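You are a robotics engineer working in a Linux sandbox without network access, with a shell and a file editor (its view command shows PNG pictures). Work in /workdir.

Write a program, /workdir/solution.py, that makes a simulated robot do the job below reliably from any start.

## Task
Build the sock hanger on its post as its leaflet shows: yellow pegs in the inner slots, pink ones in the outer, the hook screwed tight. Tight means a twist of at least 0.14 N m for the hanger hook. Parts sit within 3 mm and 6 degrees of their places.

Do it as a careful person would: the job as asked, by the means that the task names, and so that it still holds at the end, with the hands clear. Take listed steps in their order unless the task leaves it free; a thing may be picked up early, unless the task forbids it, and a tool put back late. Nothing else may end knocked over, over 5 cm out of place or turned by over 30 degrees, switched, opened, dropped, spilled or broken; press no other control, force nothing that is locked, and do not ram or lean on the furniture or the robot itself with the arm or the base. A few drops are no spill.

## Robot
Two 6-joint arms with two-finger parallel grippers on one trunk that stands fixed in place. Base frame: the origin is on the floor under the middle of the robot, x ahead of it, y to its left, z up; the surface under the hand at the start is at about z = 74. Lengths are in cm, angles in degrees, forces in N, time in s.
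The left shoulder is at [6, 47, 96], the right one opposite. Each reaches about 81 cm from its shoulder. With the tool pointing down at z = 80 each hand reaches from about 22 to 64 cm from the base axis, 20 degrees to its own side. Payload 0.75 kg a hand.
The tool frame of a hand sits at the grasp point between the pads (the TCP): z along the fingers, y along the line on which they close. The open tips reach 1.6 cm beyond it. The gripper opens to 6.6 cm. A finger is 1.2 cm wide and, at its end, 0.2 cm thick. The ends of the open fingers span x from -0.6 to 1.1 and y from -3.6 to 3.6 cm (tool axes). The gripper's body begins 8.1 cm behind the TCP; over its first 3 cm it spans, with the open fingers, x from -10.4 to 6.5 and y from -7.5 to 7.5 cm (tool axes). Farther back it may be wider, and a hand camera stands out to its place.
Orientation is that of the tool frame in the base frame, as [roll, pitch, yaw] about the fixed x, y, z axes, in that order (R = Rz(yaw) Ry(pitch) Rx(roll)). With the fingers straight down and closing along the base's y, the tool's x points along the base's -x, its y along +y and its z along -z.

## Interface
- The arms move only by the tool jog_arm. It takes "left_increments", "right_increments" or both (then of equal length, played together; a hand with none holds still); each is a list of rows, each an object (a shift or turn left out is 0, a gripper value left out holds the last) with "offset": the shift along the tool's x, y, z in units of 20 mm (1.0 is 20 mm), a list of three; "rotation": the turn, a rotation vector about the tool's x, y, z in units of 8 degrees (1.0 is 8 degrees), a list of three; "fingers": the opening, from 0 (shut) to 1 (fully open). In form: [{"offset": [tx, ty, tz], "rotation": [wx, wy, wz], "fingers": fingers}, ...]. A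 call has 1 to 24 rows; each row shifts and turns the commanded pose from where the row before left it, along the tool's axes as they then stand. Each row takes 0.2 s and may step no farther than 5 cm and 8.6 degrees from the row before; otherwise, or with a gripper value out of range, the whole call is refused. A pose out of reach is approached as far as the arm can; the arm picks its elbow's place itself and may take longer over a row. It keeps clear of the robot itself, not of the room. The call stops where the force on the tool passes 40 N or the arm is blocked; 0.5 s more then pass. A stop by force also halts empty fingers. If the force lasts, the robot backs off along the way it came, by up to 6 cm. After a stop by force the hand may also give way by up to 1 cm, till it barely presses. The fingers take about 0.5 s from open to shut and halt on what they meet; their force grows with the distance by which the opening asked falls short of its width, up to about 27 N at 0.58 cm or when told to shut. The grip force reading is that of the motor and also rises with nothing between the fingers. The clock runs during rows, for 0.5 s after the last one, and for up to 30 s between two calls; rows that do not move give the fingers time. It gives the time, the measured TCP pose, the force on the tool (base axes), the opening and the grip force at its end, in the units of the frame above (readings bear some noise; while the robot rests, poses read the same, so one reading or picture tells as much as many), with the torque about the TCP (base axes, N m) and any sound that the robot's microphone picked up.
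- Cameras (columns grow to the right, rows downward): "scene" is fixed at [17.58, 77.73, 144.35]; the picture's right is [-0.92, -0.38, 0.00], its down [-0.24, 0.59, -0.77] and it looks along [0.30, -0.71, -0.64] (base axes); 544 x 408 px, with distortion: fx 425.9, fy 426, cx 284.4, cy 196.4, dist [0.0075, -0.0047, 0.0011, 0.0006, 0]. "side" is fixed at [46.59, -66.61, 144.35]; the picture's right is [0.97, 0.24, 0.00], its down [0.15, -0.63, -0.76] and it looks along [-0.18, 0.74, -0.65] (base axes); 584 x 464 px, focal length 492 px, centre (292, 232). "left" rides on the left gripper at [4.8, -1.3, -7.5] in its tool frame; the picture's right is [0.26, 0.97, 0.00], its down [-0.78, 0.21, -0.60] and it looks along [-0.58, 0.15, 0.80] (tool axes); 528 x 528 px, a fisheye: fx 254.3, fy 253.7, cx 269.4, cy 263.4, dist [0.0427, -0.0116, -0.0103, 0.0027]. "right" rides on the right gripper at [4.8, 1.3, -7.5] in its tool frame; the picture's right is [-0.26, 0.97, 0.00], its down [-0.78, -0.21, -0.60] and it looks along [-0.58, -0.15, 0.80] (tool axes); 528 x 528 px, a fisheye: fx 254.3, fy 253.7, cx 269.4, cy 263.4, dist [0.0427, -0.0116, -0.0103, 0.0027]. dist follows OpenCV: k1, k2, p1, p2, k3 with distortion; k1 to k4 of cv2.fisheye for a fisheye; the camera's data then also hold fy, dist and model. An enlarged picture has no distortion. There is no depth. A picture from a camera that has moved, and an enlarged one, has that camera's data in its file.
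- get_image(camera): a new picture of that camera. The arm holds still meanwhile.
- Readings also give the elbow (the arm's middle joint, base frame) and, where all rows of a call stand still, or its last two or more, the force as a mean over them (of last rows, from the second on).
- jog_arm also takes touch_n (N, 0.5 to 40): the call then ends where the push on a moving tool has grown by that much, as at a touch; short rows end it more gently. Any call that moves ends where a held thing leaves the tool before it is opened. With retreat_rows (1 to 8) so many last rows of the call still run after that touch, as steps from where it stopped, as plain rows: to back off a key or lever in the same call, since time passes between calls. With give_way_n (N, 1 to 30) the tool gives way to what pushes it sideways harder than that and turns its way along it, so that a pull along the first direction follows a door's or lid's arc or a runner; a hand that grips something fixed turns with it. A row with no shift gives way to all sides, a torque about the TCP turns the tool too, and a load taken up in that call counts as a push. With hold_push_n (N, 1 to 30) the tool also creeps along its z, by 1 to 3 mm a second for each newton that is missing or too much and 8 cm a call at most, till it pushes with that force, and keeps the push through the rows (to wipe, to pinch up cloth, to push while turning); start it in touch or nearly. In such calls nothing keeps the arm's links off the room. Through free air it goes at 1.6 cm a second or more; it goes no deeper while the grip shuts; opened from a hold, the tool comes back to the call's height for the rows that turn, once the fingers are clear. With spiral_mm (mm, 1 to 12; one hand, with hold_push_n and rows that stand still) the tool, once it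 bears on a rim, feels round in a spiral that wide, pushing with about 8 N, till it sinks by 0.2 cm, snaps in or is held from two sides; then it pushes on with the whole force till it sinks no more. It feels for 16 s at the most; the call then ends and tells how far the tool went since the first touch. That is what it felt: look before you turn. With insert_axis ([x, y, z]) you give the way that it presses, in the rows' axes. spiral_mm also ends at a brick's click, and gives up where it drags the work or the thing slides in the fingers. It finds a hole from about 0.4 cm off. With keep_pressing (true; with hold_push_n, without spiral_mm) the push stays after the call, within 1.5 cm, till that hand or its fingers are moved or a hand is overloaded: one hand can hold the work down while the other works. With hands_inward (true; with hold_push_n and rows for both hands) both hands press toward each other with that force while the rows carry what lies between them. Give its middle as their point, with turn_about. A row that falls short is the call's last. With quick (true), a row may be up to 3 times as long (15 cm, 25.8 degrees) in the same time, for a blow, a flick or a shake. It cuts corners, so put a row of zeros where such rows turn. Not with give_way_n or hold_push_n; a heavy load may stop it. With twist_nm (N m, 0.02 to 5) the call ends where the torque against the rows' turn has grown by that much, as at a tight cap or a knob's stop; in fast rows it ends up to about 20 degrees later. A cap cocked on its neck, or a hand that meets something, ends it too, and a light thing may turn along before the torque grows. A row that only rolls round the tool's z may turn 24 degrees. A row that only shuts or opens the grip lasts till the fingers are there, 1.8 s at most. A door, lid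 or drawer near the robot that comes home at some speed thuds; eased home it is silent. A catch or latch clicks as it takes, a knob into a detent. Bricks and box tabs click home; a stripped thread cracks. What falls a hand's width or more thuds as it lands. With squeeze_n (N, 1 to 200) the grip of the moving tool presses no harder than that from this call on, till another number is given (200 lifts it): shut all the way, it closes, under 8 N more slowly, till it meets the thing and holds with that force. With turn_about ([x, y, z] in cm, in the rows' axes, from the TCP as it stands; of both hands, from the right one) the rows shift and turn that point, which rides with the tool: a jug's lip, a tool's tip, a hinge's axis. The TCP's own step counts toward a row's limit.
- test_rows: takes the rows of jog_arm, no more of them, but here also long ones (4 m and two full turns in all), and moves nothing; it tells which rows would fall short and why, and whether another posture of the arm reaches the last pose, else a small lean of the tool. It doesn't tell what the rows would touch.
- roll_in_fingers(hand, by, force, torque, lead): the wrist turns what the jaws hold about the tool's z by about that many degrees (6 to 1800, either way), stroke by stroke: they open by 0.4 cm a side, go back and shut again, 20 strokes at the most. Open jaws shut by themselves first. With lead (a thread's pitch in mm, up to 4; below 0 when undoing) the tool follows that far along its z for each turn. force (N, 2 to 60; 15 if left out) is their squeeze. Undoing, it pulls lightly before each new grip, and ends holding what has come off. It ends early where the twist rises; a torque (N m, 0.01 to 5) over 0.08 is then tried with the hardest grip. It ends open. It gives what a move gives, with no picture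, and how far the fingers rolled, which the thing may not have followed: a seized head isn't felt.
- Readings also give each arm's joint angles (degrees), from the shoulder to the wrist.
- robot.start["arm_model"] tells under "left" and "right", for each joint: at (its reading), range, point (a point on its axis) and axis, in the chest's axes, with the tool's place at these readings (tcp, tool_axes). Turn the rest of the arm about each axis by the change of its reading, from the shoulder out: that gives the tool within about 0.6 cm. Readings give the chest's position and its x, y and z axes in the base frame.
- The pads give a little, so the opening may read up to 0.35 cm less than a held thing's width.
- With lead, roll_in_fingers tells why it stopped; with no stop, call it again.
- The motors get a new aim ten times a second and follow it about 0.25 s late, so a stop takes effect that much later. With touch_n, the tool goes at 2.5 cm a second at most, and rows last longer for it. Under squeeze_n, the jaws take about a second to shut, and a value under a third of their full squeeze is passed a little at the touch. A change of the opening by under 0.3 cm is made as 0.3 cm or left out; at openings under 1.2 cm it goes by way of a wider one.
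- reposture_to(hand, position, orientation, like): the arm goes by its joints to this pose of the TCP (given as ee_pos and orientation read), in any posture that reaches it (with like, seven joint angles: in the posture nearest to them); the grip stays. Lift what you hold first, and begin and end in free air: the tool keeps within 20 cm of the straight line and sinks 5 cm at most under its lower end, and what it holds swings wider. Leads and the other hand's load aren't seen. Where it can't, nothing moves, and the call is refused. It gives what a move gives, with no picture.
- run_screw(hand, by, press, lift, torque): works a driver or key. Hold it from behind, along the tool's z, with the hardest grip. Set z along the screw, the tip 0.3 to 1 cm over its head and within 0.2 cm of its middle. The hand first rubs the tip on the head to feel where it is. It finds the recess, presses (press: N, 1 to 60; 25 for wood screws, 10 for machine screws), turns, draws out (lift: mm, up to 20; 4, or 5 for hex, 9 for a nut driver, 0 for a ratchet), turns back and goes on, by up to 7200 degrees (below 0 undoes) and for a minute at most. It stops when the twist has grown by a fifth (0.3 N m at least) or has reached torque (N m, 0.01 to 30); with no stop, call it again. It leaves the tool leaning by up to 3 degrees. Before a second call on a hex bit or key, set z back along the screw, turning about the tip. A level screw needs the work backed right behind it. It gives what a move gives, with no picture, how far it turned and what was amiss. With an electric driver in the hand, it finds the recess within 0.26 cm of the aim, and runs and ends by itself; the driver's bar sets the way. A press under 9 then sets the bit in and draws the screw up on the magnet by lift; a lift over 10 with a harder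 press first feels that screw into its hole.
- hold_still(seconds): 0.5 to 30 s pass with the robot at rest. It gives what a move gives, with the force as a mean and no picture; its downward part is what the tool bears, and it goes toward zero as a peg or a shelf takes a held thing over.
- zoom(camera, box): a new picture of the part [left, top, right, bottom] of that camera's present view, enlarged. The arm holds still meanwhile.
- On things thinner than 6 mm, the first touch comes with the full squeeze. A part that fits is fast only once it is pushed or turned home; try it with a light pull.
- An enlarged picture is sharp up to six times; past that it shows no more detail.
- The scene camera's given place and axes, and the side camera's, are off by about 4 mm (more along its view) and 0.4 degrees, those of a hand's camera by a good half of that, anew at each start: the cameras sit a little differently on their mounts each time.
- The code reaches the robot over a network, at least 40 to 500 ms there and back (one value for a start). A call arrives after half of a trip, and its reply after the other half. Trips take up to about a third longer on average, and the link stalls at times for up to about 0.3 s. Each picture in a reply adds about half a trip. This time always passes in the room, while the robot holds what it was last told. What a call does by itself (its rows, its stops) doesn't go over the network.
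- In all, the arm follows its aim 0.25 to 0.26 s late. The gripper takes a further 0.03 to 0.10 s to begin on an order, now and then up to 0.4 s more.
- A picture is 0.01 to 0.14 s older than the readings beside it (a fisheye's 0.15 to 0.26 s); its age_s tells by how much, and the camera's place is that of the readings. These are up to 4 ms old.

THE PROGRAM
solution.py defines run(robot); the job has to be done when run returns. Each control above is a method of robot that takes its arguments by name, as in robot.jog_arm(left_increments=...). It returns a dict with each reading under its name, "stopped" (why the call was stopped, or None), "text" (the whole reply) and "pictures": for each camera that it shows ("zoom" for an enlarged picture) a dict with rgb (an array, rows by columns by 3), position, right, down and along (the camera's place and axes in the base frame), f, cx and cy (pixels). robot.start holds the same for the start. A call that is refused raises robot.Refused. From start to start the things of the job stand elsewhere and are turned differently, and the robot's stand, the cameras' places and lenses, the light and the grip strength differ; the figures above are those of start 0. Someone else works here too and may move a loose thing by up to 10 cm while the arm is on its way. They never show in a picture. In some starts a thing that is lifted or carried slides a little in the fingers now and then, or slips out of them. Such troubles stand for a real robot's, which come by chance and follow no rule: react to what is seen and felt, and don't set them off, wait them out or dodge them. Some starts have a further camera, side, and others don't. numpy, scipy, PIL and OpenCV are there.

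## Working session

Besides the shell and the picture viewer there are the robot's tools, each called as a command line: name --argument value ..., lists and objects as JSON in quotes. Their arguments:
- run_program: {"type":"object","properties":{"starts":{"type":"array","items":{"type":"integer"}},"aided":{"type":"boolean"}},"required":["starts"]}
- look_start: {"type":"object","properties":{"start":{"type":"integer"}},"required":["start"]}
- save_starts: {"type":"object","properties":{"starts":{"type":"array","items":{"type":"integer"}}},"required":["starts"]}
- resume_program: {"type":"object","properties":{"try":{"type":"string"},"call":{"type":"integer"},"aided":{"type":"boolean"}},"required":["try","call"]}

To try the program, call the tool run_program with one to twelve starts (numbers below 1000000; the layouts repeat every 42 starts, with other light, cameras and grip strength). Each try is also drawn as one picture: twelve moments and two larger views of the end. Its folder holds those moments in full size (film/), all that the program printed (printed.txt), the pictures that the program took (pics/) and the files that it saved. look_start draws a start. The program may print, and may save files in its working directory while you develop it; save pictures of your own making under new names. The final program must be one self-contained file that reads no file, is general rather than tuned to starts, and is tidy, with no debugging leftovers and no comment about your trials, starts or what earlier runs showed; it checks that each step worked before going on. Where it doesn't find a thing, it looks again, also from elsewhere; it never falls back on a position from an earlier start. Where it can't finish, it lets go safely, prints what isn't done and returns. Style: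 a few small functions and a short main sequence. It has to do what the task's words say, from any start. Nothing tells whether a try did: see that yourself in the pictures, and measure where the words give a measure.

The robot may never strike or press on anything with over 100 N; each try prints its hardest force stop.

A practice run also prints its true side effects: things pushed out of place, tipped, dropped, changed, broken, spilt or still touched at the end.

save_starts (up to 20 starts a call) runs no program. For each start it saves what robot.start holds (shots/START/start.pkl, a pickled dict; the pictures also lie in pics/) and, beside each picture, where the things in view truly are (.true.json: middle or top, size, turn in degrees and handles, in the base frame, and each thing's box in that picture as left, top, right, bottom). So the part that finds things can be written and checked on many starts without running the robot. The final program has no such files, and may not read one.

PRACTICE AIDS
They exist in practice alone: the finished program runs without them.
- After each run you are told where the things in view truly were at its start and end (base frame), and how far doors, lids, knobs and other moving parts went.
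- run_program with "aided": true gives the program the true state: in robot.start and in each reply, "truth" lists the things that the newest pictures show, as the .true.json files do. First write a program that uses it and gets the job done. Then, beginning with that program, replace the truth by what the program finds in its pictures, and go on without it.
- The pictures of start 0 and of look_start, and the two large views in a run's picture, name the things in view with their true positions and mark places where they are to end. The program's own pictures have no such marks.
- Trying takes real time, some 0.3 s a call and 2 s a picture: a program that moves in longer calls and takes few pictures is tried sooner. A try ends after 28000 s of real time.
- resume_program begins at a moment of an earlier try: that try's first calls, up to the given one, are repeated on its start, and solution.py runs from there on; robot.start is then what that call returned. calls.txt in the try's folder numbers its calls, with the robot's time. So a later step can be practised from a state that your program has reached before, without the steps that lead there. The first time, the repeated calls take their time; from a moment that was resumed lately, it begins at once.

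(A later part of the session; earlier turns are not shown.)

```bash
cd /workdir && cat src/30_vision.py src/40_kinematics.py src/60_scene.py
```

```text
# ---------------------------------------------------------------- pictures and fitting parts to them


class View:
    """One picture with its camera. pose is the camera's place in the base frame; gains undo its colour cast."""

    def __init__(self, picture, gains=1.0):
        self.pose = shift(picture['position'])
        self.pose[:3, :3] = Rotation.from_matrix(
            np.column_stack([picture[k] for k in ('right', 'down', 'along')])).as_matrix()
        self.focal = np.array([picture['f'], picture.get('fy', picture['f'])])
        self.centre = np.array([picture['cx'], picture['cy']]) - 0.5
        self.fisheye = picture['dist'] if picture.get('model') == 'fisheye' else None
        self.rgb = picture['rgb']
        self.image = cv2.GaussianBlur((self.rgb * gains).astype(np.float32), (0, 0), 0.8) + 12
        self.masks = {}
        self.screens = []

    def bend(self, theta):
        return theta * np.polyval([*self.fisheye[::-1], 1], theta ** 2)

    def project(self, points):
        """Pixels of points given in the camera's frame."""
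        flat = points[..., :2]
        if self.fisheye is None:
            return flat / np.maximum(points[..., 2:], 0.1) * self.focal + self.centre
        theta = np.arctan2(norm(flat, axis=-1, keepdims=True), points[..., 2:])
        return unit(flat) * self.bend(np.minimum(theta, 1.4)) * self.focal + self.centre

    def rays(self, pixels):
        flat = (pixels - self.centre) / self.focal
        if self.fisheye is None:
            return unit(np.concatenate([flat, np.ones_like(flat[..., :1])], -1))
        table = np.linspace(0, 1.4, 200)
        theta = np.interp(norm(flat, axis=-1, keepdims=True), self.bend(table), table)
        return np.concatenate([unit(flat) * np.sin(theta), np.cos(theta)], -1)

    def inside(self, pixels, margin=2):
        return ((pixels > margin) & (pixels < np.array(self.rgb.shape[1::-1]) - 1 - margin)).all(-1)

    def sees(self, points):
        return (self.inside(self.project(points)) & (points[:, 2] > 0)).any()

    def hidden(self):
        """The pixels that fingers and known parts cover."""
        covered = np.zeros(self.rgb.shape[:2], np.uint8)
        for solids, place, _ in self.screens:
            if isinstance(solids, Shape):
                covered |= silhouette(self, solids, place)
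        return covered

    def mask(self, colour):
        """How well each pixel matches a part's colour, from 0 to 1."""
        if colour not in self.masks:
            r, g, b = np.moveaxis(np.log(self.image), 2, 0)
            self.masks[colour] = {
                'teal': lambda: soft(np.minimum(g, b + 0.05) - r, 0.2, 0.42),
                'yellow': lambda: soft(g - b, 0.62, 0.95) * soft(r - g, 0.65, 0.45),
                'pink': lambda: soft(r - g + 0.6 * (b - g), 0.15, 0.29),
                'white': lambda: soft(r - b, 0.42, 0.24) * soft(g - r, 0.12, 0.04) * soft(r - g, 0.3, 0.2)
                * soft(g, 4.1, 4.5),
                'grey': lambda: soft(r - b, 0.42, 0.24) * soft(g - r, 0.12, 0.04),
            }[colour]().astype(np.float32)
        return self.masks[colour]


def sample(image, pixels):
    return cv2.remap(image, pixels.astype(np.float32), None, cv2.INTER_LINEAR, borderMode=cv2.BORDER_REPLICATE)


def nudge(pose, pivot, step):
    """Shift a pose by step[:3] and turn it by step[3:] about a point, all in its own frame."""
    return pose @ shift(pivot + step[:3]) @ turn(step[3:]) @ shift(-pivot)


class EdgeScan:
    """Edge strength across a part's outline, for a part at a pose in the camera's frame."""

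    def __init__(self, view, shape, pose, span, most=420):
        eye = inv(pose)[:3, 3]
        points, tangents = shape.outline(eye)
        total = len(points)
        keep = view.inside(view.project(apply(pose, points))) & (norm(np.cross(tangents, unit(eye - points)), axis=1) > 0.2)
        for solids, place, grow in view.screens:
            keep &= ~solids.cut(apply(inv(place) @ pose, points), inv(place)[:3, 3], grow)
        self.share = keep.sum() / max(total, 1)
        keep = np.flatnonzero(keep)[::max(1, int(np.ceil(keep.sum() / most)))]
        self.view, self.points, tangents = view, points[keep], tangents[keep]
        if len(keep) < 12:
            self.share = 0
            return
        self.pixels = view.project(apply(pose, self.points))
        along = unit(view.project(apply(pose, self.points + 0.01 * tangents)) - self.pixels)
        self.across = along[:, ::-1] * [-1, 1]
        self.steps = np.arange(-span - 1, span + 2)
        line = self.pixels[:, None] + self.steps[:, None] * self.across[:, None]
        tone = sum(sample(view.image, line + k * along[:, None]) for k in (-1.5, 0, 1.5)) / 3
        slope = norm(np.gradient(tone, axis=1), axis=2)
        strength = slope ** 2 / (slope ** 2 + (0.03 * tone.mean(2)) ** 2)
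        strength *= (slope / (cv2.dilate(slope, np.ones((1, 5))) + 1e-6)) ** 4
        self.inner = True
        for side in (-1, 1):
            beyond = apply(inv(pose), 200 * view.rays(self.pixels + 2 * side * self.across))
            solid = shape.cut(beyond, eye)
            match = sample(view.mask(shape.colour), line + 2.5 * side * self.across[:, None])
            strength *= np.where(solid[:, None], 0.35 + 0.65 * match, 1 - 0.6 * match)
            self.inner &= solid
        self.strength = strength * view.inside(line, 1)

    def offsets(self, pose):
        return ((self.view.project(apply(pose, self.points)) - self.pixels) * self.across).sum(1)

    def pull(self, pose, width):
        """For each point: how far off the likeliest edge lies, and how sure that is."""
        apart = self.steps - self.offsets(pose)[:, None]
        weight = self.strength * np.exp(-0.5 * (apart / width) ** 2)
        total = weight.sum(1)
        return (weight * apart).sum(1) / (total + 1e-9), total / (total + 0.25) * (~self.inner | (width < 5))

    def hits(self, pose):
        miss, sure = self.pull(pose, 1.0)
        return sure * (abs(miss) < 0.8)


class Fit:
    """A part's pose in the camera's frame, the share of its outline in view and how much of that matches."""

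    def __init__(self, pose, share=0.0, match=0.0, info=None):
        self.pose, self.share, self.match, self.info = pose, share, match, info


def fit(view, shape, guess, slack=(0.5, 4.0), span=12, axes=np.eye(3), start=None):
    """Draw a part's outline, from the guess or from another start, onto the edges within span pixels.

    slack: how far (cm, degrees) the guess may be off, along and about these axes of the part's frame."""
    pose, basis = guess if start is None else start, np.kron(np.eye(2), axes)
    stiffness = basis / np.concatenate([np.broadcast_to(s, 3) for s in slack]) ** 2.0 @ basis.T
    probes = [nudge(np.eye(4), shape.middle, 0.01 * e) for e in np.eye(6)]
    widths = [w for w in (24, 16, 11, 8, 5.5, 4, 2.8, 2, 1.4, 1.2) if w <= span / 2]
    for k, width in enumerate(widths):
        if k % 2 == 0:
            scan = EdgeScan(view, shape, pose, int(2.5 * width + 2))
            if not scan.share:
                return Fit(pose)
            slopes = np.column_stack([scan.offsets(pose @ probe) / 0.01 for probe in probes])
        for _ in range(4):
            miss, sure = scan.pull(pose, width)
            weighted = slopes.T * sure / (width + 1) ** 2 / 2
            away = inv(pose) @ guess
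            back = np.concatenate([apply(away, shape.middle) - shape.middle, rotvec(away)])
            info = weighted @ slopes
            pose = nudge(pose, shape.middle, 1.3 * np.linalg.solve(info + stiffness, weighted @ miss + stiffness @ back))
    return Fit(pose, scan.share, np.average(scan.hits(pose), weights=1 - 0.7 * scan.inner), info / 100 + stiffness)


def match_outlines(view, shape, poses, reach):
    """Slide the silhouette of each pose (all about one point) by up to reach over the part's colour.

    Gives the best score and its pose."""
    middle = apply(poses[0], shape.middle)
    facing = frame(0 * Z, Y, middle)
    cell = shape.size / 32
    focal, half, slide = norm(middle) / cell, 42, int(reach / cell) + 1
    axis = np.arange(-half - slide, half + slide + 1) / focal
    rays = apply(facing, np.dstack([*np.meshgrid(axis, axis), np.ones((len(axis),) * 2)]))
    pixels = view.project(rays)
    known = view.inside(pixels, 0) & (rays[..., 2] > 0.1)
    known &= sample(view.hidden, pixels) == 0
    patch = np.where(known, 2 * sample(view.mask(shape.colour), pixels) - 1, -0.1).astype(np.float32)
    away = norm(np.dstack(np.mgrid[-slide:slide + 1, -slide:slide + 1]), axis=2) / slide
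    found = []
    for pose in poses:
        stencil = np.zeros((2 * half + 1,) * 2, np.uint8)
        local = inv(facing) @ pose
        for body in shape.corners:
            p = apply(local, body)
            corners = ((p[:, :2] / np.maximum(p[:, 2:], 0.1) * focal + half) * 8).astype(np.int32)
            cv2.fillConvexPoly(stencil, cv2.convexHull(corners), 1, shift=3)
        halo = cv2.dilate(stencil, np.ones((9, 9), np.uint8)) - stencil
        scores = cv2.matchTemplate(patch, (stencil - 0.5 * halo).astype(np.float32), cv2.TM_CCORR)
        scores -= 0.5 * halo.sum() + 0.05 * stencil.sum() * away ** 2
        row, col = np.unravel_index(scores.argmax(), scores.shape)
        moved = unit(apply(facing, np.array([col - slide, row - slide, focal]))) * norm(middle)
        found.append((scores[row, col] * cell ** 2, shift(moved - middle) @ pose))
    return max(found, key=lambda f: f[0])


def silhouette(view, solids, pose):
    """The pixels that bodies at this pose in the camera's frame cover."""
    covered = np.zeros(view.rgb.shape[:2], np.uint8)
    for body in solids.corners:
        points = apply(pose, body)
        points = (points[:, None] + np.linspace(0, 1, 9)[:, None, None, None] * (points - points[:, None])).reshape(-1, 3)
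        points = points[points[:, 2] > 0.5]
        if len(points):
            cv2.fillConvexPoly(covered, cv2.convexHull(np.clip(view.project(points), -3e4, 3e4).astype(np.int32)), 1)
    return covered
# ---------------------------------------------------------------- the arms' kinematics

UPPER_ARM, FOREARM, HAND = np.array([6.0, 0, 30]), 30.0, 20.0
AXES = np.array([Z, Y, Y, Z, Y, Z])
LOW = np.array([-174.5, -103.5, 16, -174.5, -104.5, -174.5])
HIGH = np.array([174.5, 69.7, 177.5, 174.5, 125.5, 174.5])
NEVER = np.inf  # the cost of what can't be done


def links(shoulder, joints):
    """The frames of the six joints and of the TCP, for one set of joint angles or for many."""
    joints = np.asarray(joints, float)
    pose = np.broadcast_to(shift(shoulder), joints.shape[:-1] + (4, 4))
    frames = []
    for k, link in enumerate((0 * Z, 0 * Z, UPPER_ARM, 0 * Z, FOREARM * Z, 0 * Z)):
        pose = pose @ shift(link) @ turn(joints[..., k, None] * AXES[k])
        frames.append(pose)
    return frames + [pose @ shift(HAND * Z)]


def solve(shoulder, poses):
    """Joint angles (elbow up, wrist bent down) for one TCP pose or for many; a stretched arm where it's too far."""
    wrist = poses[..., :3, 3] - HAND * poses[..., :3, 2] - shoulder
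    upper, kink = norm(UPPER_ARM), np.arctan2(UPPER_ARM[0], UPPER_ARM[2])
    bend = np.arccos(np.clip(((wrist ** 2).sum(-1) - upper ** 2 - FOREARM ** 2) / (2 * upper * FOREARM), -1, 1))
    waist = np.arctan2(wrist[..., 1], wrist[..., 0])
    lean = (np.arctan2(norm(wrist[..., :2], axis=-1), wrist[..., 2])
            - np.arctan2(FOREARM * np.sin(bend), upper + FOREARM * np.cos(bend)))
    forearm = turn(np.degrees(waist)[..., None] * Z) @ turn(np.degrees(lean + bend)[..., None] * Y)
    r = np.swapaxes(forearm[..., :3, :3], -1, -2) @ poses[..., :3, :3]
    return np.degrees(np.stack([waist, lean - kink, bend + kink, np.arctan2(r[..., 1, 2], r[..., 0, 2]),
                                np.arccos(np.clip(r[..., 2, 2], -1, 1)), np.arctan2(r[..., 2, 1], -r[..., 2, 0])], -1))


def like(joints, other):
    """The same postures, with the wrist turned over where that is nearer to the other joint angles."""
    both = np.stack([joints, joints * [1, 1, 1, 1, -1, 1] + [0, 0, 0, 180, 0, 180]])
    apart = (both - other + 180) % 360 - 180
    return other + np.where((abs(apart[0]) - abs(apart[1])).sum(-1, keepdims=True) <= 0, *apart)


def strain(joints):
    """0 for an easy posture; it grows toward a straight wrist, a stretched elbow and limits, and is NEVER there."""
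    spare = np.minimum(joints - [-90, -90, 30, -170, -100, -170], [90, 66.5, 170, 170, 121, 170] - joints)
    near = (soft(spare, np.array([10, 8, 22, 25, 15, 25]), 0) ** 2).sum(-1) + 5 * soft(abs(joints[..., 4]), 26, 0) ** 3
    return np.where(spare.min(-1) > 0, near, NEVER)
# ---------------------------------------------------------------- what stands where, and ways around it


class Scene:
    def __init__(self, robot):
        self.hands = [Hand(robot, name) for name in ('left', 'right')]
        self.hub = Part(HUB, shift([45, 0, 84.5]) @ turn(-45 * Z))  # only to steer by till the hub is found
        self.hub.seated, self.hub.play = True, 1.5
        self.parts, self.hints = [], []
        self.random = np.random.default_rng(0)

    @property
    def board(self):
        return self.hub.pose @ turn(45 * Z)

    def other(self, hand):
        return self.hands[hand is self.hands[0]]

    def forget(self, part):
        """Unless it is in a hand, a part has to be looked for again, first where it was."""
        if part in self.parts and all(hand.held is not part for hand in self.hands):
            self.parts.remove(part)
            self.hints.insert(0, apply(part.pose, part.shape.middle) * [1, 1, 0] + (self.board[2, 3] + BOARD_TOP) * Z)

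    def shift_seated(self, part, pose):
        """Note where a seated part shows. If it is the hub or far off, the board has moved with all that is on it."""
        step, held = apply(pose - part.pose, part.shape.middle), [hand.held for hand in self.hands]
        for other in [self.hub] + self.parts:
            if other is part or other not in held and (part is self.hub or norm(step[:2]) > 1.2):
                other.pose = shift(step) @ other.pose

    def things(self, but=()):
        """All that isn't the robot's or in its hands, as (solids, pose)."""
        but = [*but, *(hand.held for hand in self.hands)]
        return ([(solids, self.board) for solids in (GROUND, POST, RACKS, RESTS, LEAFLET)] + [(STAND, np.eye(4))]
                + [(part.shape, part.pose) for part in [self.hub] + self.parts if part not in but])

    def obstacles(self, hand):
        other = self.other(hand)
        return self.things() + other.bodies() + ([(other.held.shape, other.held.pose)] if other.held else [])

    def room(self, hand, joints, most, obstacles=None):
        """The clearance of a hand, with what it holds, in this posture."""
        load = [(hand.held.shape, hand.pose_at(joints) @ inv(hand.grasp.pose))] if hand.held else []
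        return clearance(load + hand.bodies(joints), obstacles or self.obstacles(hand), most)

    def is_free(self, hand, start, goal, margin):
        """Whether the way between two postures keeps the margin; toward ends that don't, less will do."""
        obstacles = self.obstacles(hand)
        steps = np.linspace(start, goal, 2 + int((abs(goal - start) @ [1, 1, 0.8, 0.4, 0.4, 0.2]) / 1.5))
        ends = [self.room(hand, joints, margin, obstacles) for joints in (start, goal)]
        marks = hand.pose_at(steps) @ [[0, 0, 0], [0, 8, -8], [1.6, -8, -8], [1, 1, 1]]
        run = 0.17 * np.cumsum(norm(np.diff(marks, axis=0, prepend=marks[:1]), axis=1).max(1))
        needs = np.minimum(margin, np.minimum(ends[0] + run, ends[1] + run[-1] - run) - 0.3)
        return all(self.room(hand, steps[k], margin, obstacles) >= needs[k]
                   for k in self.random.permutation(len(steps)) if needs[k] > 0)

    def grow(self, hand, tree, margin):
        """Add a free step to a tree of ways, toward a point that is mostly above and behind its root."""
        ends = hand.pose_at([way[-1] for way in tree])
        aim = apply(ends[0], -self.random.uniform(0, 8) * Z) + self.random.normal(7 * Z, 7)
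        k = norm(ends[:, :3, 3] - aim, axis=1).argmin()
        joints = tree[k][-1]
        homeward = self.random.choice([0, 0, 0.05]) * self.random.random(6) * (hand.home - joints)
        for size in (6, 3, 1.5):
            step = like(hand.joints_for(shift(size * unit(aim - ends[k, :3, 3])) @ ends[k]), joints) + size * homeward
            if strain(step) < NEVER and self.room(hand, step, 2) > margin and self.is_free(hand, joints, step, margin):
                tree.append(tree[k] + [step])
                return True

    def route(self, hand, goal):
        """Waypoints to a posture: steps branch out from both ends till two branches can be joined."""
        trees = [[hand.target]], [[goal]]
        pairs = list(itertools.product(*trees))
        for k, margin in enumerate([1.5] * 80 + [1.0] * 120 + [0.7] * 800):
            for out, back in pairs:
                if self.is_free(hand, out[-1], back[-1], margin + 0.5):
                    return out[1:] + back[::-1]
            tree, other = trees[k % 2], trees[1 - k % 2]
            branches = other[:1] + other[1:][-2:] if self.grow(hand, tree, margin) else []
            pairs = [(tree[-1], branch)[::1 - k % 2 * 2] for branch in branches]
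        raise Trouble(f'the {hand.name} hand finds no free way')

    def travel(self, hand, goal):
        hand.bias *= 0.5
        for joints in self.route(hand, goal):
            hand.follow([joints], pace=2.5 if hand.held else 4.0, still=2 * (joints is goal))
            if joints is not goal and abs(hand.target - joints).max() > 90:
                raise Trouble(f'the {hand.name} wrist has turned over')

    def park(self, hand):
        if abs(hand.target - hand.home).max() > 3:
            self.travel(hand, hand.home)
```

```bash
cd /workdir && cat src/70_finding.py src/75_survey.py
```

```text
# ---------------------------------------------------------------- finding and measuring things

BY_TIPS, CLEAR_AHEAD = unit(np.array([[-0.3, 0, 1], [-0.05, 0, 1]]))  # a hand camera's lines of sight, in tool axes
FAIR, GOOD, SURE = 0.43, 0.55, 0.66  # the least match of a part that must be there, should be there or may be there
LYING, STANDING = (1.5, 10), ((1.5, 1.5, 0.2), (0.5, 0.5, 15))  # how far off a first guess may be
IN_FINGERS = (0.5, 0.15, 0.5), (1, 4, 1)  # and how far a held part may have slid, in tool axes
ASKEW = (0.5, 0.3, 0.5), (12, 6, 8)  # if it isn't held by flat faces
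PAD = box((-0.2, 0.33, 0.85), [0], (-1.5, -0.5, 0.5, 1.5))  # points on a shut finger's pad


def ball(point, radius):
    return point + radius * np.vstack([np.eye(3), -np.eye(3)])


def viewpoints(scene, hand, point, distance, sight=BY_TIPS):
    """Free postures in which a hand's camera sees a point from above, the best first."""
    outward = point - hand.shoulder
    heading = np.degrees(np.arctan2(outward[1], outward[0]))
    yaw, tilt, roll = box(range(-60, 61, 20), range(-10, 61, 10), range(-90, 91, 30)).T[..., None]
    poses = shift(point) @ turn((heading + yaw) * Z) @ turn((180 - tilt) * Y) @ turn(roll * Z)
    poses = poses @ shift(-hand.mount[:3, 3] - distance * sight)
    joints = hand.joints_for(poses)
    costs = strain(joints) + 6 * (1 + (poses[:, :3, :3] @ sight)[:, 2]) + (abs(yaw + roll) + abs(yaw))[:, 0] / 200
    things = scene.things()
    return (joints[k] for k in np.argsort(costs) if costs[k] < 4 and scene.room(hand, joints[k], 3, things) >= 3)


def screen(scene, hand, view, but):
    """Tell a view what may hide the part that is looked for."""
    other = scene.other(hand)
    bodies = [(fingers(round(hand.opening, 1)), view.pose @ inv(hand.mount)), (RAIL, view.pose @ inv(hand.mount))]
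    bodies += gripper(other.pose, other.opening)[:2]
    bodies += [(part.shape, part.pose) for part in [scene.hub] + scene.parts if part is not but]
    bodies += [(POST, scene.board), (RACKS, shift(-0.7 * Z) @ scene.board)]
    view.screens = [(solids, inv(view.pose) @ pose, 0.06 if solids is bodies[0][0] else 0.0) for solids, pose in bodies
                    if view.sees(apply(inv(view.pose) @ pose, solids.rim))]


def overhead(view, height, area):
    """Points 0.25 cm apart at this height within area (x range, y range), their pixels, and which are in plain view."""
    x, y = np.meshgrid(*[np.arange(*span, 0.25) for span in area])
    points = np.dstack([x, y, np.full_like(x, height)])
    local = apply(inv(view.pose), points)
    pixels = view.project(local)
    return points, pixels, (view.inside(pixels) & (local[..., 2] > 1) & (sample(view.hidden, pixels) == 0)).astype(float)


def blobs(view, shape, height, area):
    """The middles of the patches of a part's colour, the largest first."""
    points, pixels, clear = overhead(view, height, area)
    shown = cv2.blur(sample(view.mask(shape.colour), pixels) * clear, (3, 3))
    _, labels, stats, _ = cv2.connectedComponentsWithStats((shown > 0.5).astype(np.uint8))
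    return [points[labels == k].mean(0) for k in np.argsort(-stats[:, 4]) if k and stats[k, 4] > 6 * shape.size]


def bars(view, shape, height, area):
    """The middles of white bars that stand out from what is beside them, the plainest first."""
    points, pixels, clear = overhead(view, height, area)
    layers = np.dstack([sample(np.log(view.image[..., 2]), pixels), sample(view.mask(shape.colour), pixels), clear])
    scores = 0
    for way in ring(1, 0, 36)[:18, :2]:
        kernel = cv2.line(np.zeros((61, 61)), *(30 + np.outer((-27, 27), way)).round().astype(int), 1, 2)
        sums = cv2.filter2D(layers * clear[..., None], -1, kernel / kernel.sum(), borderType=cv2.BORDER_CONSTANT)
        beside = np.array([np.roll(sums, (side * way * [1, -1]).round().astype(int), (0, 1)) for side in (-10, 10)])
        steps = sums[..., 0] / (sums[..., 2] + 1e-6) * beside[..., 2] - beside[..., 0]
        scores = np.maximum(scores, (0.7 * steps.min(0) + 0.3 * steps.max(0)) * sums[..., 1] * (sums[..., 2] > 0.75))
    peaks = (scores > 0.22) & (scores == cv2.dilate(scores, np.ones((15, 15))))
    return points[peaks][np.argsort(-scores[peaks])]


def best(fits):
    return max(fits, key=lambda found: found.match)


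def likeliest(view, shape, fits):
    """Of fits that are far apart, the one that also covers the part's colour best."""
    return max(fits, key=lambda found: found.match ** 2 * max(match_outlines(view, shape, [found.pose], 0)[0], 0.01))


def search(view, shape, groups, reach, count=10, slack=LYING):
    """Fits, in the camera's frame, from the likeliest of each group of guesses in the base frame."""
    starts = sorted((match_outlines(view, shape, inv(view.pose) @ poses, reach) for poses in groups), key=lambda s: -s[0])
    return [best(fit(view, shape, pose, slack, span) for span in (12, 32)) for _, pose in starts[:count]]


def polish(scene, view, shape, found, slack, rounds):
    """Try again from poses that would look much the same."""
    for _ in range(rounds if found.share else 0):
        step = scene.random.multivariate_normal(np.zeros(6), inv(found.info)) * scene.random.uniform(0.5, 2)
        found = best([found, fit(view, shape, nudge(found.pose, shape.middle, step), slack, 12)])
    return found


def see_hub(hand, view, guess, reach):
    view.screens = [(fingers(round(hand.opening, 1)), inv(hand.mount), 0.3)]
    return best(search(view, HUB, [[guess @ turn(yaw * Z)] for yaw in (0, -18, 18, -36, 36)], reach))


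def find_hub(scene):
    for hand, y in itertools.product(scene.hands, (0, 15, -15)):
        scene.travel(hand, next(viewpoints(scene, hand, np.array([45, y, 84.5]), 30)))
        for middle in blobs(hand.look(), HUB, 84.0, ((25, 68), (-35, 35)))[:3]:
            view = hand.look(ball(middle, 7))
            found = see_hub(hand, view, shift(middle) @ turn(-45 * Z), 3)
            pose = view.pose @ found.pose
            if found.match > GOOD and angle(pose[:3, 2], Z) < 12 and abs(pose[2, 3] - 84.5) < 4:
                scene.hub.pose = level(pose)
                return
        scene.park(hand)
    raise Trouble('the hub is not to be seen')


def level(pose):
    """The hub's pose set upright, with the socket on its x axis pointing ahead and to the right."""
    return shift(pose[:3, 3]) @ turn((np.degrees(np.arctan2(pose[1, 0], pose[0, 0])) % 90 - 90) * Z)


def hub_sightings(scene, hand):
    """Look at the hub from unlike postures, and at the fingers: they show where the camera sits on the hand."""
    postures = np.array(list(itertools.islice(viewpoints(scene, hand, scene.hub.pose[:3, 3], 21), 120)))
    chosen = [postures[0]]
    while len(chosen) < 6:
        apart = norm((postures[:, None] - chosen) * [1, 1, 1, 1, 1, 0.4], axis=2).min(1)
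        chosen.append(postures[apart.argmax()])
    sightings, mounts, open_fingers = [], [], fingers(round(hand.opening, 1))
    for joints in chosen[:1] + sorted(chosen[1:], key=lambda joints: joints[5]):
        scene.travel(hand, joints)
        tips = apply(hand.pose, box([-1.2, 1.8], [-4.6, 4.6], [1.6]))
        view = hand.look(np.vstack([tips, ball(scene.hub.pose[:3, 3], 6.5)]))
        mounts += [fit(view, open_fingers, inv(hand.given_mount) @ shift(off), (0.4, 0.1), 24)
                   for off in scene.random.normal(0, 0.2, (6, 3))]
        found = see_hub(hand, view, scene.hub.pose, 4)
        if found.match > GOOD and found.share > 0.6 and gap(view.pose @ found.pose, scene.hub.pose)[1] < 20:
            sightings.append((view.reading, found.pose))
    if len(sightings) < 3 or best(mounts).match < GOOD:
        raise Trouble(f"the {hand.name} camera doesn't make out the hub or its fingers")
    hand.mount = shift(inv(best(mounts).pose)[:3, 3] - hand.given_mount[:3, 3]) @ hand.given_mount
    scene.park(hand)
    return sightings


def calibrate(scene):
    """Find the joint offsets with which both hands see the hub in one place."""
    sightings = [hub_sightings(scene, hand) for hand in scene.hands]

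    def hub_at(values):
        return shift(values[12:15]) @ scene.hub.pose @ turn(values[15] * Z)

    def misses(values):
        found = [values[:12] / np.tile([0.8, 0.8, 1.0, 3, 3, 3], 2)]
        for hand, seen, offsets in zip(scene.hands, sightings, values[:12].reshape(2, 6)):
            for reading, pose in seen:
                miss = inv(hub_at(values)) @ hand.pose_at(reading + offsets) @ hand.mount @ pose
                found += [miss[:3, 3] / 0.15, rotvec(miss) / 0.6]
        return np.concatenate(found)

    values = least_squares(misses, np.zeros(16), loss='soft_l1').x
    scene.hub.pose = hub_at(values)
    for hand, offsets in zip(scene.hands, values[:12].reshape(2, 6)):
        hand.target, hand.offsets = hand.target + offsets - hand.offsets, offsets
        hand.update(hand.reply)


def stands(shape, pose):
    return shape is not ARM and angle(pose[:3, 2], Z) < 25


def pinched(hand, pose):
    """Whether the held part, at this pose in the camera's frame, would lie against both pads."""
    pads = [apply(inv(hand.mount @ pose), PAD + side * hand.opening / 2 * Y) for side in (-1, 1)]
    return all(abs(hand.held.shape.distance(pad).min()) < 0.5 for pad in pads)


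def locate(scene, hand, view, part, reach, least=GOOD):
    """Where a view shows a part that is expected at its known pose, or within reach of it; None if it doesn't."""
    def judged(found):
        return found if part is not hand.held or pinched(hand, found.pose) else Fit(guess)

    screen(scene, hand, view, part)
    shape, guess, slack, axes, pivot = part.shape, inv(view.pose) @ part.pose, (0.5, part.play), np.eye(3), part.shape.middle
    turns, loose = np.vstack([0 * Z, scene.random.normal(0, 6, (24, 3))]), LYING
    if part is hand.held:
        guess, slack, axes = inv(hand.grasp.pose @ hand.mount), hand.grasp.slack, hand.grasp.pose[:3, :3]
        pivot = apply(hand.grasp.pose, TIP)
        turns = np.vstack([np.linspace(-48, 48, 25)[:, None] * axis for axis in (axes[:, 1], axes[:, 2], part.pose[2, :3])])
    elif part.seated:
        turns, loose = turns * Z, slack
    elif stands(shape, part.pose) and part.pose[2, 3] < scene.board[2, 3] - 1:
        shape, turns, loose = HEADS.get(shape, shape), 2 * turns * Z, STANDING
    fits = [judged(fit(view, shape, guess, slack, span, axes)) for span in (6, 12, 24)]
    for span in (8, 12, 24) * 4:
        step = np.concatenate([axes @ scene.random.normal(0, 0.6 * np.array(s), 3) for s in slack])
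        start = nudge(best(fits).pose if span == 8 else guess, pivot, step)
        fits.append(judged(fit(view, shape, guess, slack, span, axes, start)))
    found = best(fits)
    if reach and found.match < SURE:
        guesses = np.array([nudge(view.pose @ guess, pivot, np.r_[0, 0, 0, t]) for t in turns])
        far = map(judged, search(view, shape, guesses[:, None], reach, 6, loose))
        found = likeliest(view, shape, [found] + [f for f in far if f.match > max(found.match + 0.08, least) and f.share > 0.15])
    return view.pose @ found.pose if found.match > least + 3 * max(0.15 - found.share, 0) else None


def half_turns(view, pose):
    """How an arm has to be turned from this pose for its slots and its tenon to be where a view shows them."""
    def shown(feature, found):
        scan = EdgeScan(view, feature, found.pose, 5)
        return (scan.hits(found.pose) - 0.42).sum() if scan.share else 0

    def evidence(feature, turned):
        fits = [fit(view, ARM, nudge(inv(view.pose) @ pose @ turned, 0.5 * Z, np.r_[0, 0, 0, roll * X]), span=span)
                for roll in range(-18, 19, 6) for span in (8, 16)]
        return max(shown(feature, found) for found in fits if found.match > best(fits).match - 0.05)

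    turned, eye = np.eye(4), apply(inv(pose), view.pose[:3, 3])
    if abs(eye[2]) > 0.6 * abs(eye[1]) and evidence(RIMS, REVERSE) > evidence(RIMS, turned) + 25:
        turned = REVERSE
    return turned @ FLIP if evidence(TENON, turned @ FLIP) > evidence(TENON, turned) + 12 else turned


def around(part, reach):
    return np.vstack([ball(corner, reach) for corner in apply(part.pose, box(*zip(part.shape.low, part.shape.high)))])
# ---------------------------------------------------------------- looking for loose parts

NEEDED = {ARM: 4, HOOK: 1, **dict.fromkeys(PEGS.values(), 4)}
IN_VIEW = {ARM: 0.8, HOOK: 0.25}  # how much of an outline has to be in view; of a peg's about half
AREA = np.array([[-28, 31], [-60, 60]])  # what is searched, in the board's frame
EDGE = -22  # no part lies nearer than this, or it would fall off the table
SPOTS = box((-13, 0, 13), range(-45, 46, 15), [BOARD_TOP])  # where to look, in the board's frame


def swept(yaws, tilt, roll):
    return turn(np.array(yaws)[:, None] * Z) @ turn(tilt * Y) @ turn(roll)


def lying_turns(shape):
    """The ways a part may lie, in groups."""
    if shape is ARM:
        return [swept(np.arange(first, first + 180, 7.5), tilt, roll * X)
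                for first in (0, 180) for tilt in (-8, 8) for roll in range(0, 360, 90)]
    if shape is HOOK:
        return [swept(range(0, 360, 12), tilt, roll * Z) for roll in range(0, 360, 30) for tilt in (89, 103)]
    return [swept(range(0, 360, 12), tilt, roll * Z) for tilt, roll in ((93, 0), (93, 90), (180, 0))]


def along(eye, spot, height):
    """The point at this height on the line from an eye through a spot."""
    return eye + (spot - eye) * (height - eye[2]) / (spot[2] - eye[2])


def identify(scene, view, shape, spot):
    """The pose of the part that a view shows at a patch of its colour, if it is one."""
    def fits(shown, groups, floor, count, slack):
        heights = [scene.board[2, 3] + floor - apply(turns[0], shown.extent - shown.middle)[:, 2].min() for turns in groups]
        groups = [shift(along(view.pose[:3, 3], spot, height)) @ turns @ shift(-shown.middle)
                  for turns, height in zip(groups, heights)]
        return [polish(scene, view, shown, found, slack, int(100 * max(0, found.match - 0.5)))
                for found in search(view, shown, groups, 4, count, slack)]

    def rests(found):
        corners = apply(inv(scene.board) @ view.pose @ found.pose, shape.extent)
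        return -1.6 < GROUND.distance(corners).min() < 3.0 and corners[:, 0].mean() > EDGE

    found = [f for f in fits(shape, lying_turns(shape), BOARD_TOP, 8, LYING) if not stands(shape, view.pose @ f.pose)]
    if shape is HOOK:
        found += fits(HOOK, [swept([yaw], 0, 0 * Z) for yaw in range(0, 360, 24)], BOARD_TOP, 3, STANDING)
    elif shape in HEADS:
        found += fits(HEADS[shape], [swept([yaw], 0, 0 * Z) for yaw in (82, 90, 98)], RACK_TOP, 3, STANDING)
    found = [f for f in found if f.match > SURE and f.share > 0.25 and rests(f)]
    if found and (chosen := likeliest(view, shape, found)).share > IN_VIEW.get(shape, 0.45):
        pose = view.pose @ chosen.pose
        return pose @ half_turns(view, pose) if shape is ARM else pose


def new_part(scene, shape, pose):
    """A part set on what bears it: an arm on a face, a peg that stands in a rack, a hook that stands on its disc."""
    part = Part(shape, pose)
    roll = (np.degrees(np.arctan2(pose[2, 1], pose[2, 2])) + 45) % 90 - 45
    if shape is ARM and abs(roll) < 20:
        part.pose, part.play = nudge(pose, 0.5 * Z, np.r_[0, 0, 0, -roll * X]), np.array([1.5, 4, 4])
    if stands(shape, pose):
        part.pose, part.play = upright(pose), 1.0
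        if shape is not HOOK:
            part.pose[2, 3] = scene.board[2, 3] + RACK_TOP
    sunk = GROUND.distance(apply(inv(scene.board) @ part.pose, shape.extent)).min()
    part.pose = shift(max(-sunk, 0) * Z) @ part.pose
    return part


def missing(scene):
    return [shape for shape, count in NEEDED.items() for _ in range(count - sum(part.shape is shape for part in scene.parts))]


def look_around(scene, hand):
    """Note the missing parts that a hand's camera shows from where it is."""
    def may_be_new(spot):
        beyond = eye + 1.1 * (spot - eye)
        return norm((spot - eye)[:2]) < 27 and spot[0] > scene.board[0, 3] + EDGE and not any(
            part.shape.cut(apply(inv(part.pose), beyond[None]), apply(inv(part.pose), eye), 0.4)
            for part in scene.parts if part.shape is shape)

    view = hand.look()
    eye = view.pose[:3, 3]
    screen(scene, hand, view, None)
    for shape in dict.fromkeys(missing(scene)):
        spots = (bars if shape is ARM else blobs)(view, shape, scene.board[2, 3] + BOARD_TOP + 1.2, AREA + scene.board[:2, 3:])
        for spot in itertools.islice(filter(may_be_new, spots), missing(scene).count(shape) + 1):
            close = hand.look(ball(spot, shape.size + 3.5))
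            screen(scene, hand, close, None)
            pose = identify(scene, close, shape, spot)
            if pose is not None and all(norm(apply(pose - part.pose, shape.middle)) > 0.9
                                        for part in scene.parts if part.shape is shape):
                scene.parts.append(new_part(scene, shape, pose))
            if shape not in missing(scene):
                break


def survey(scene):
    """Look over the board, first where there are hints, till no part is missing."""
    near, scene.hints = scene.hints or [scene.board[:3, 3] + BOARD_TOP * Z], []
    spots = apply(scene.board, SPOTS + scene.random.normal(0, [2, 2, 0], SPOTS.shape))
    for spot in [*near, *spots[np.argsort(norm(spots - near[0], axis=1))]]:
        if not missing(scene):
            break
        hand = min(scene.hands, key=lambda hand: norm(hand.shoulder - spot))
        joints = next(viewpoints(scene, hand, spot, 30, CLEAR_AHEAD), None)
        if joints is not None:
            scene.park(scene.other(hand))
            hand.set_fingers(1.0)
            scene.travel(hand, joints)
            look_around(scene, hand)
```

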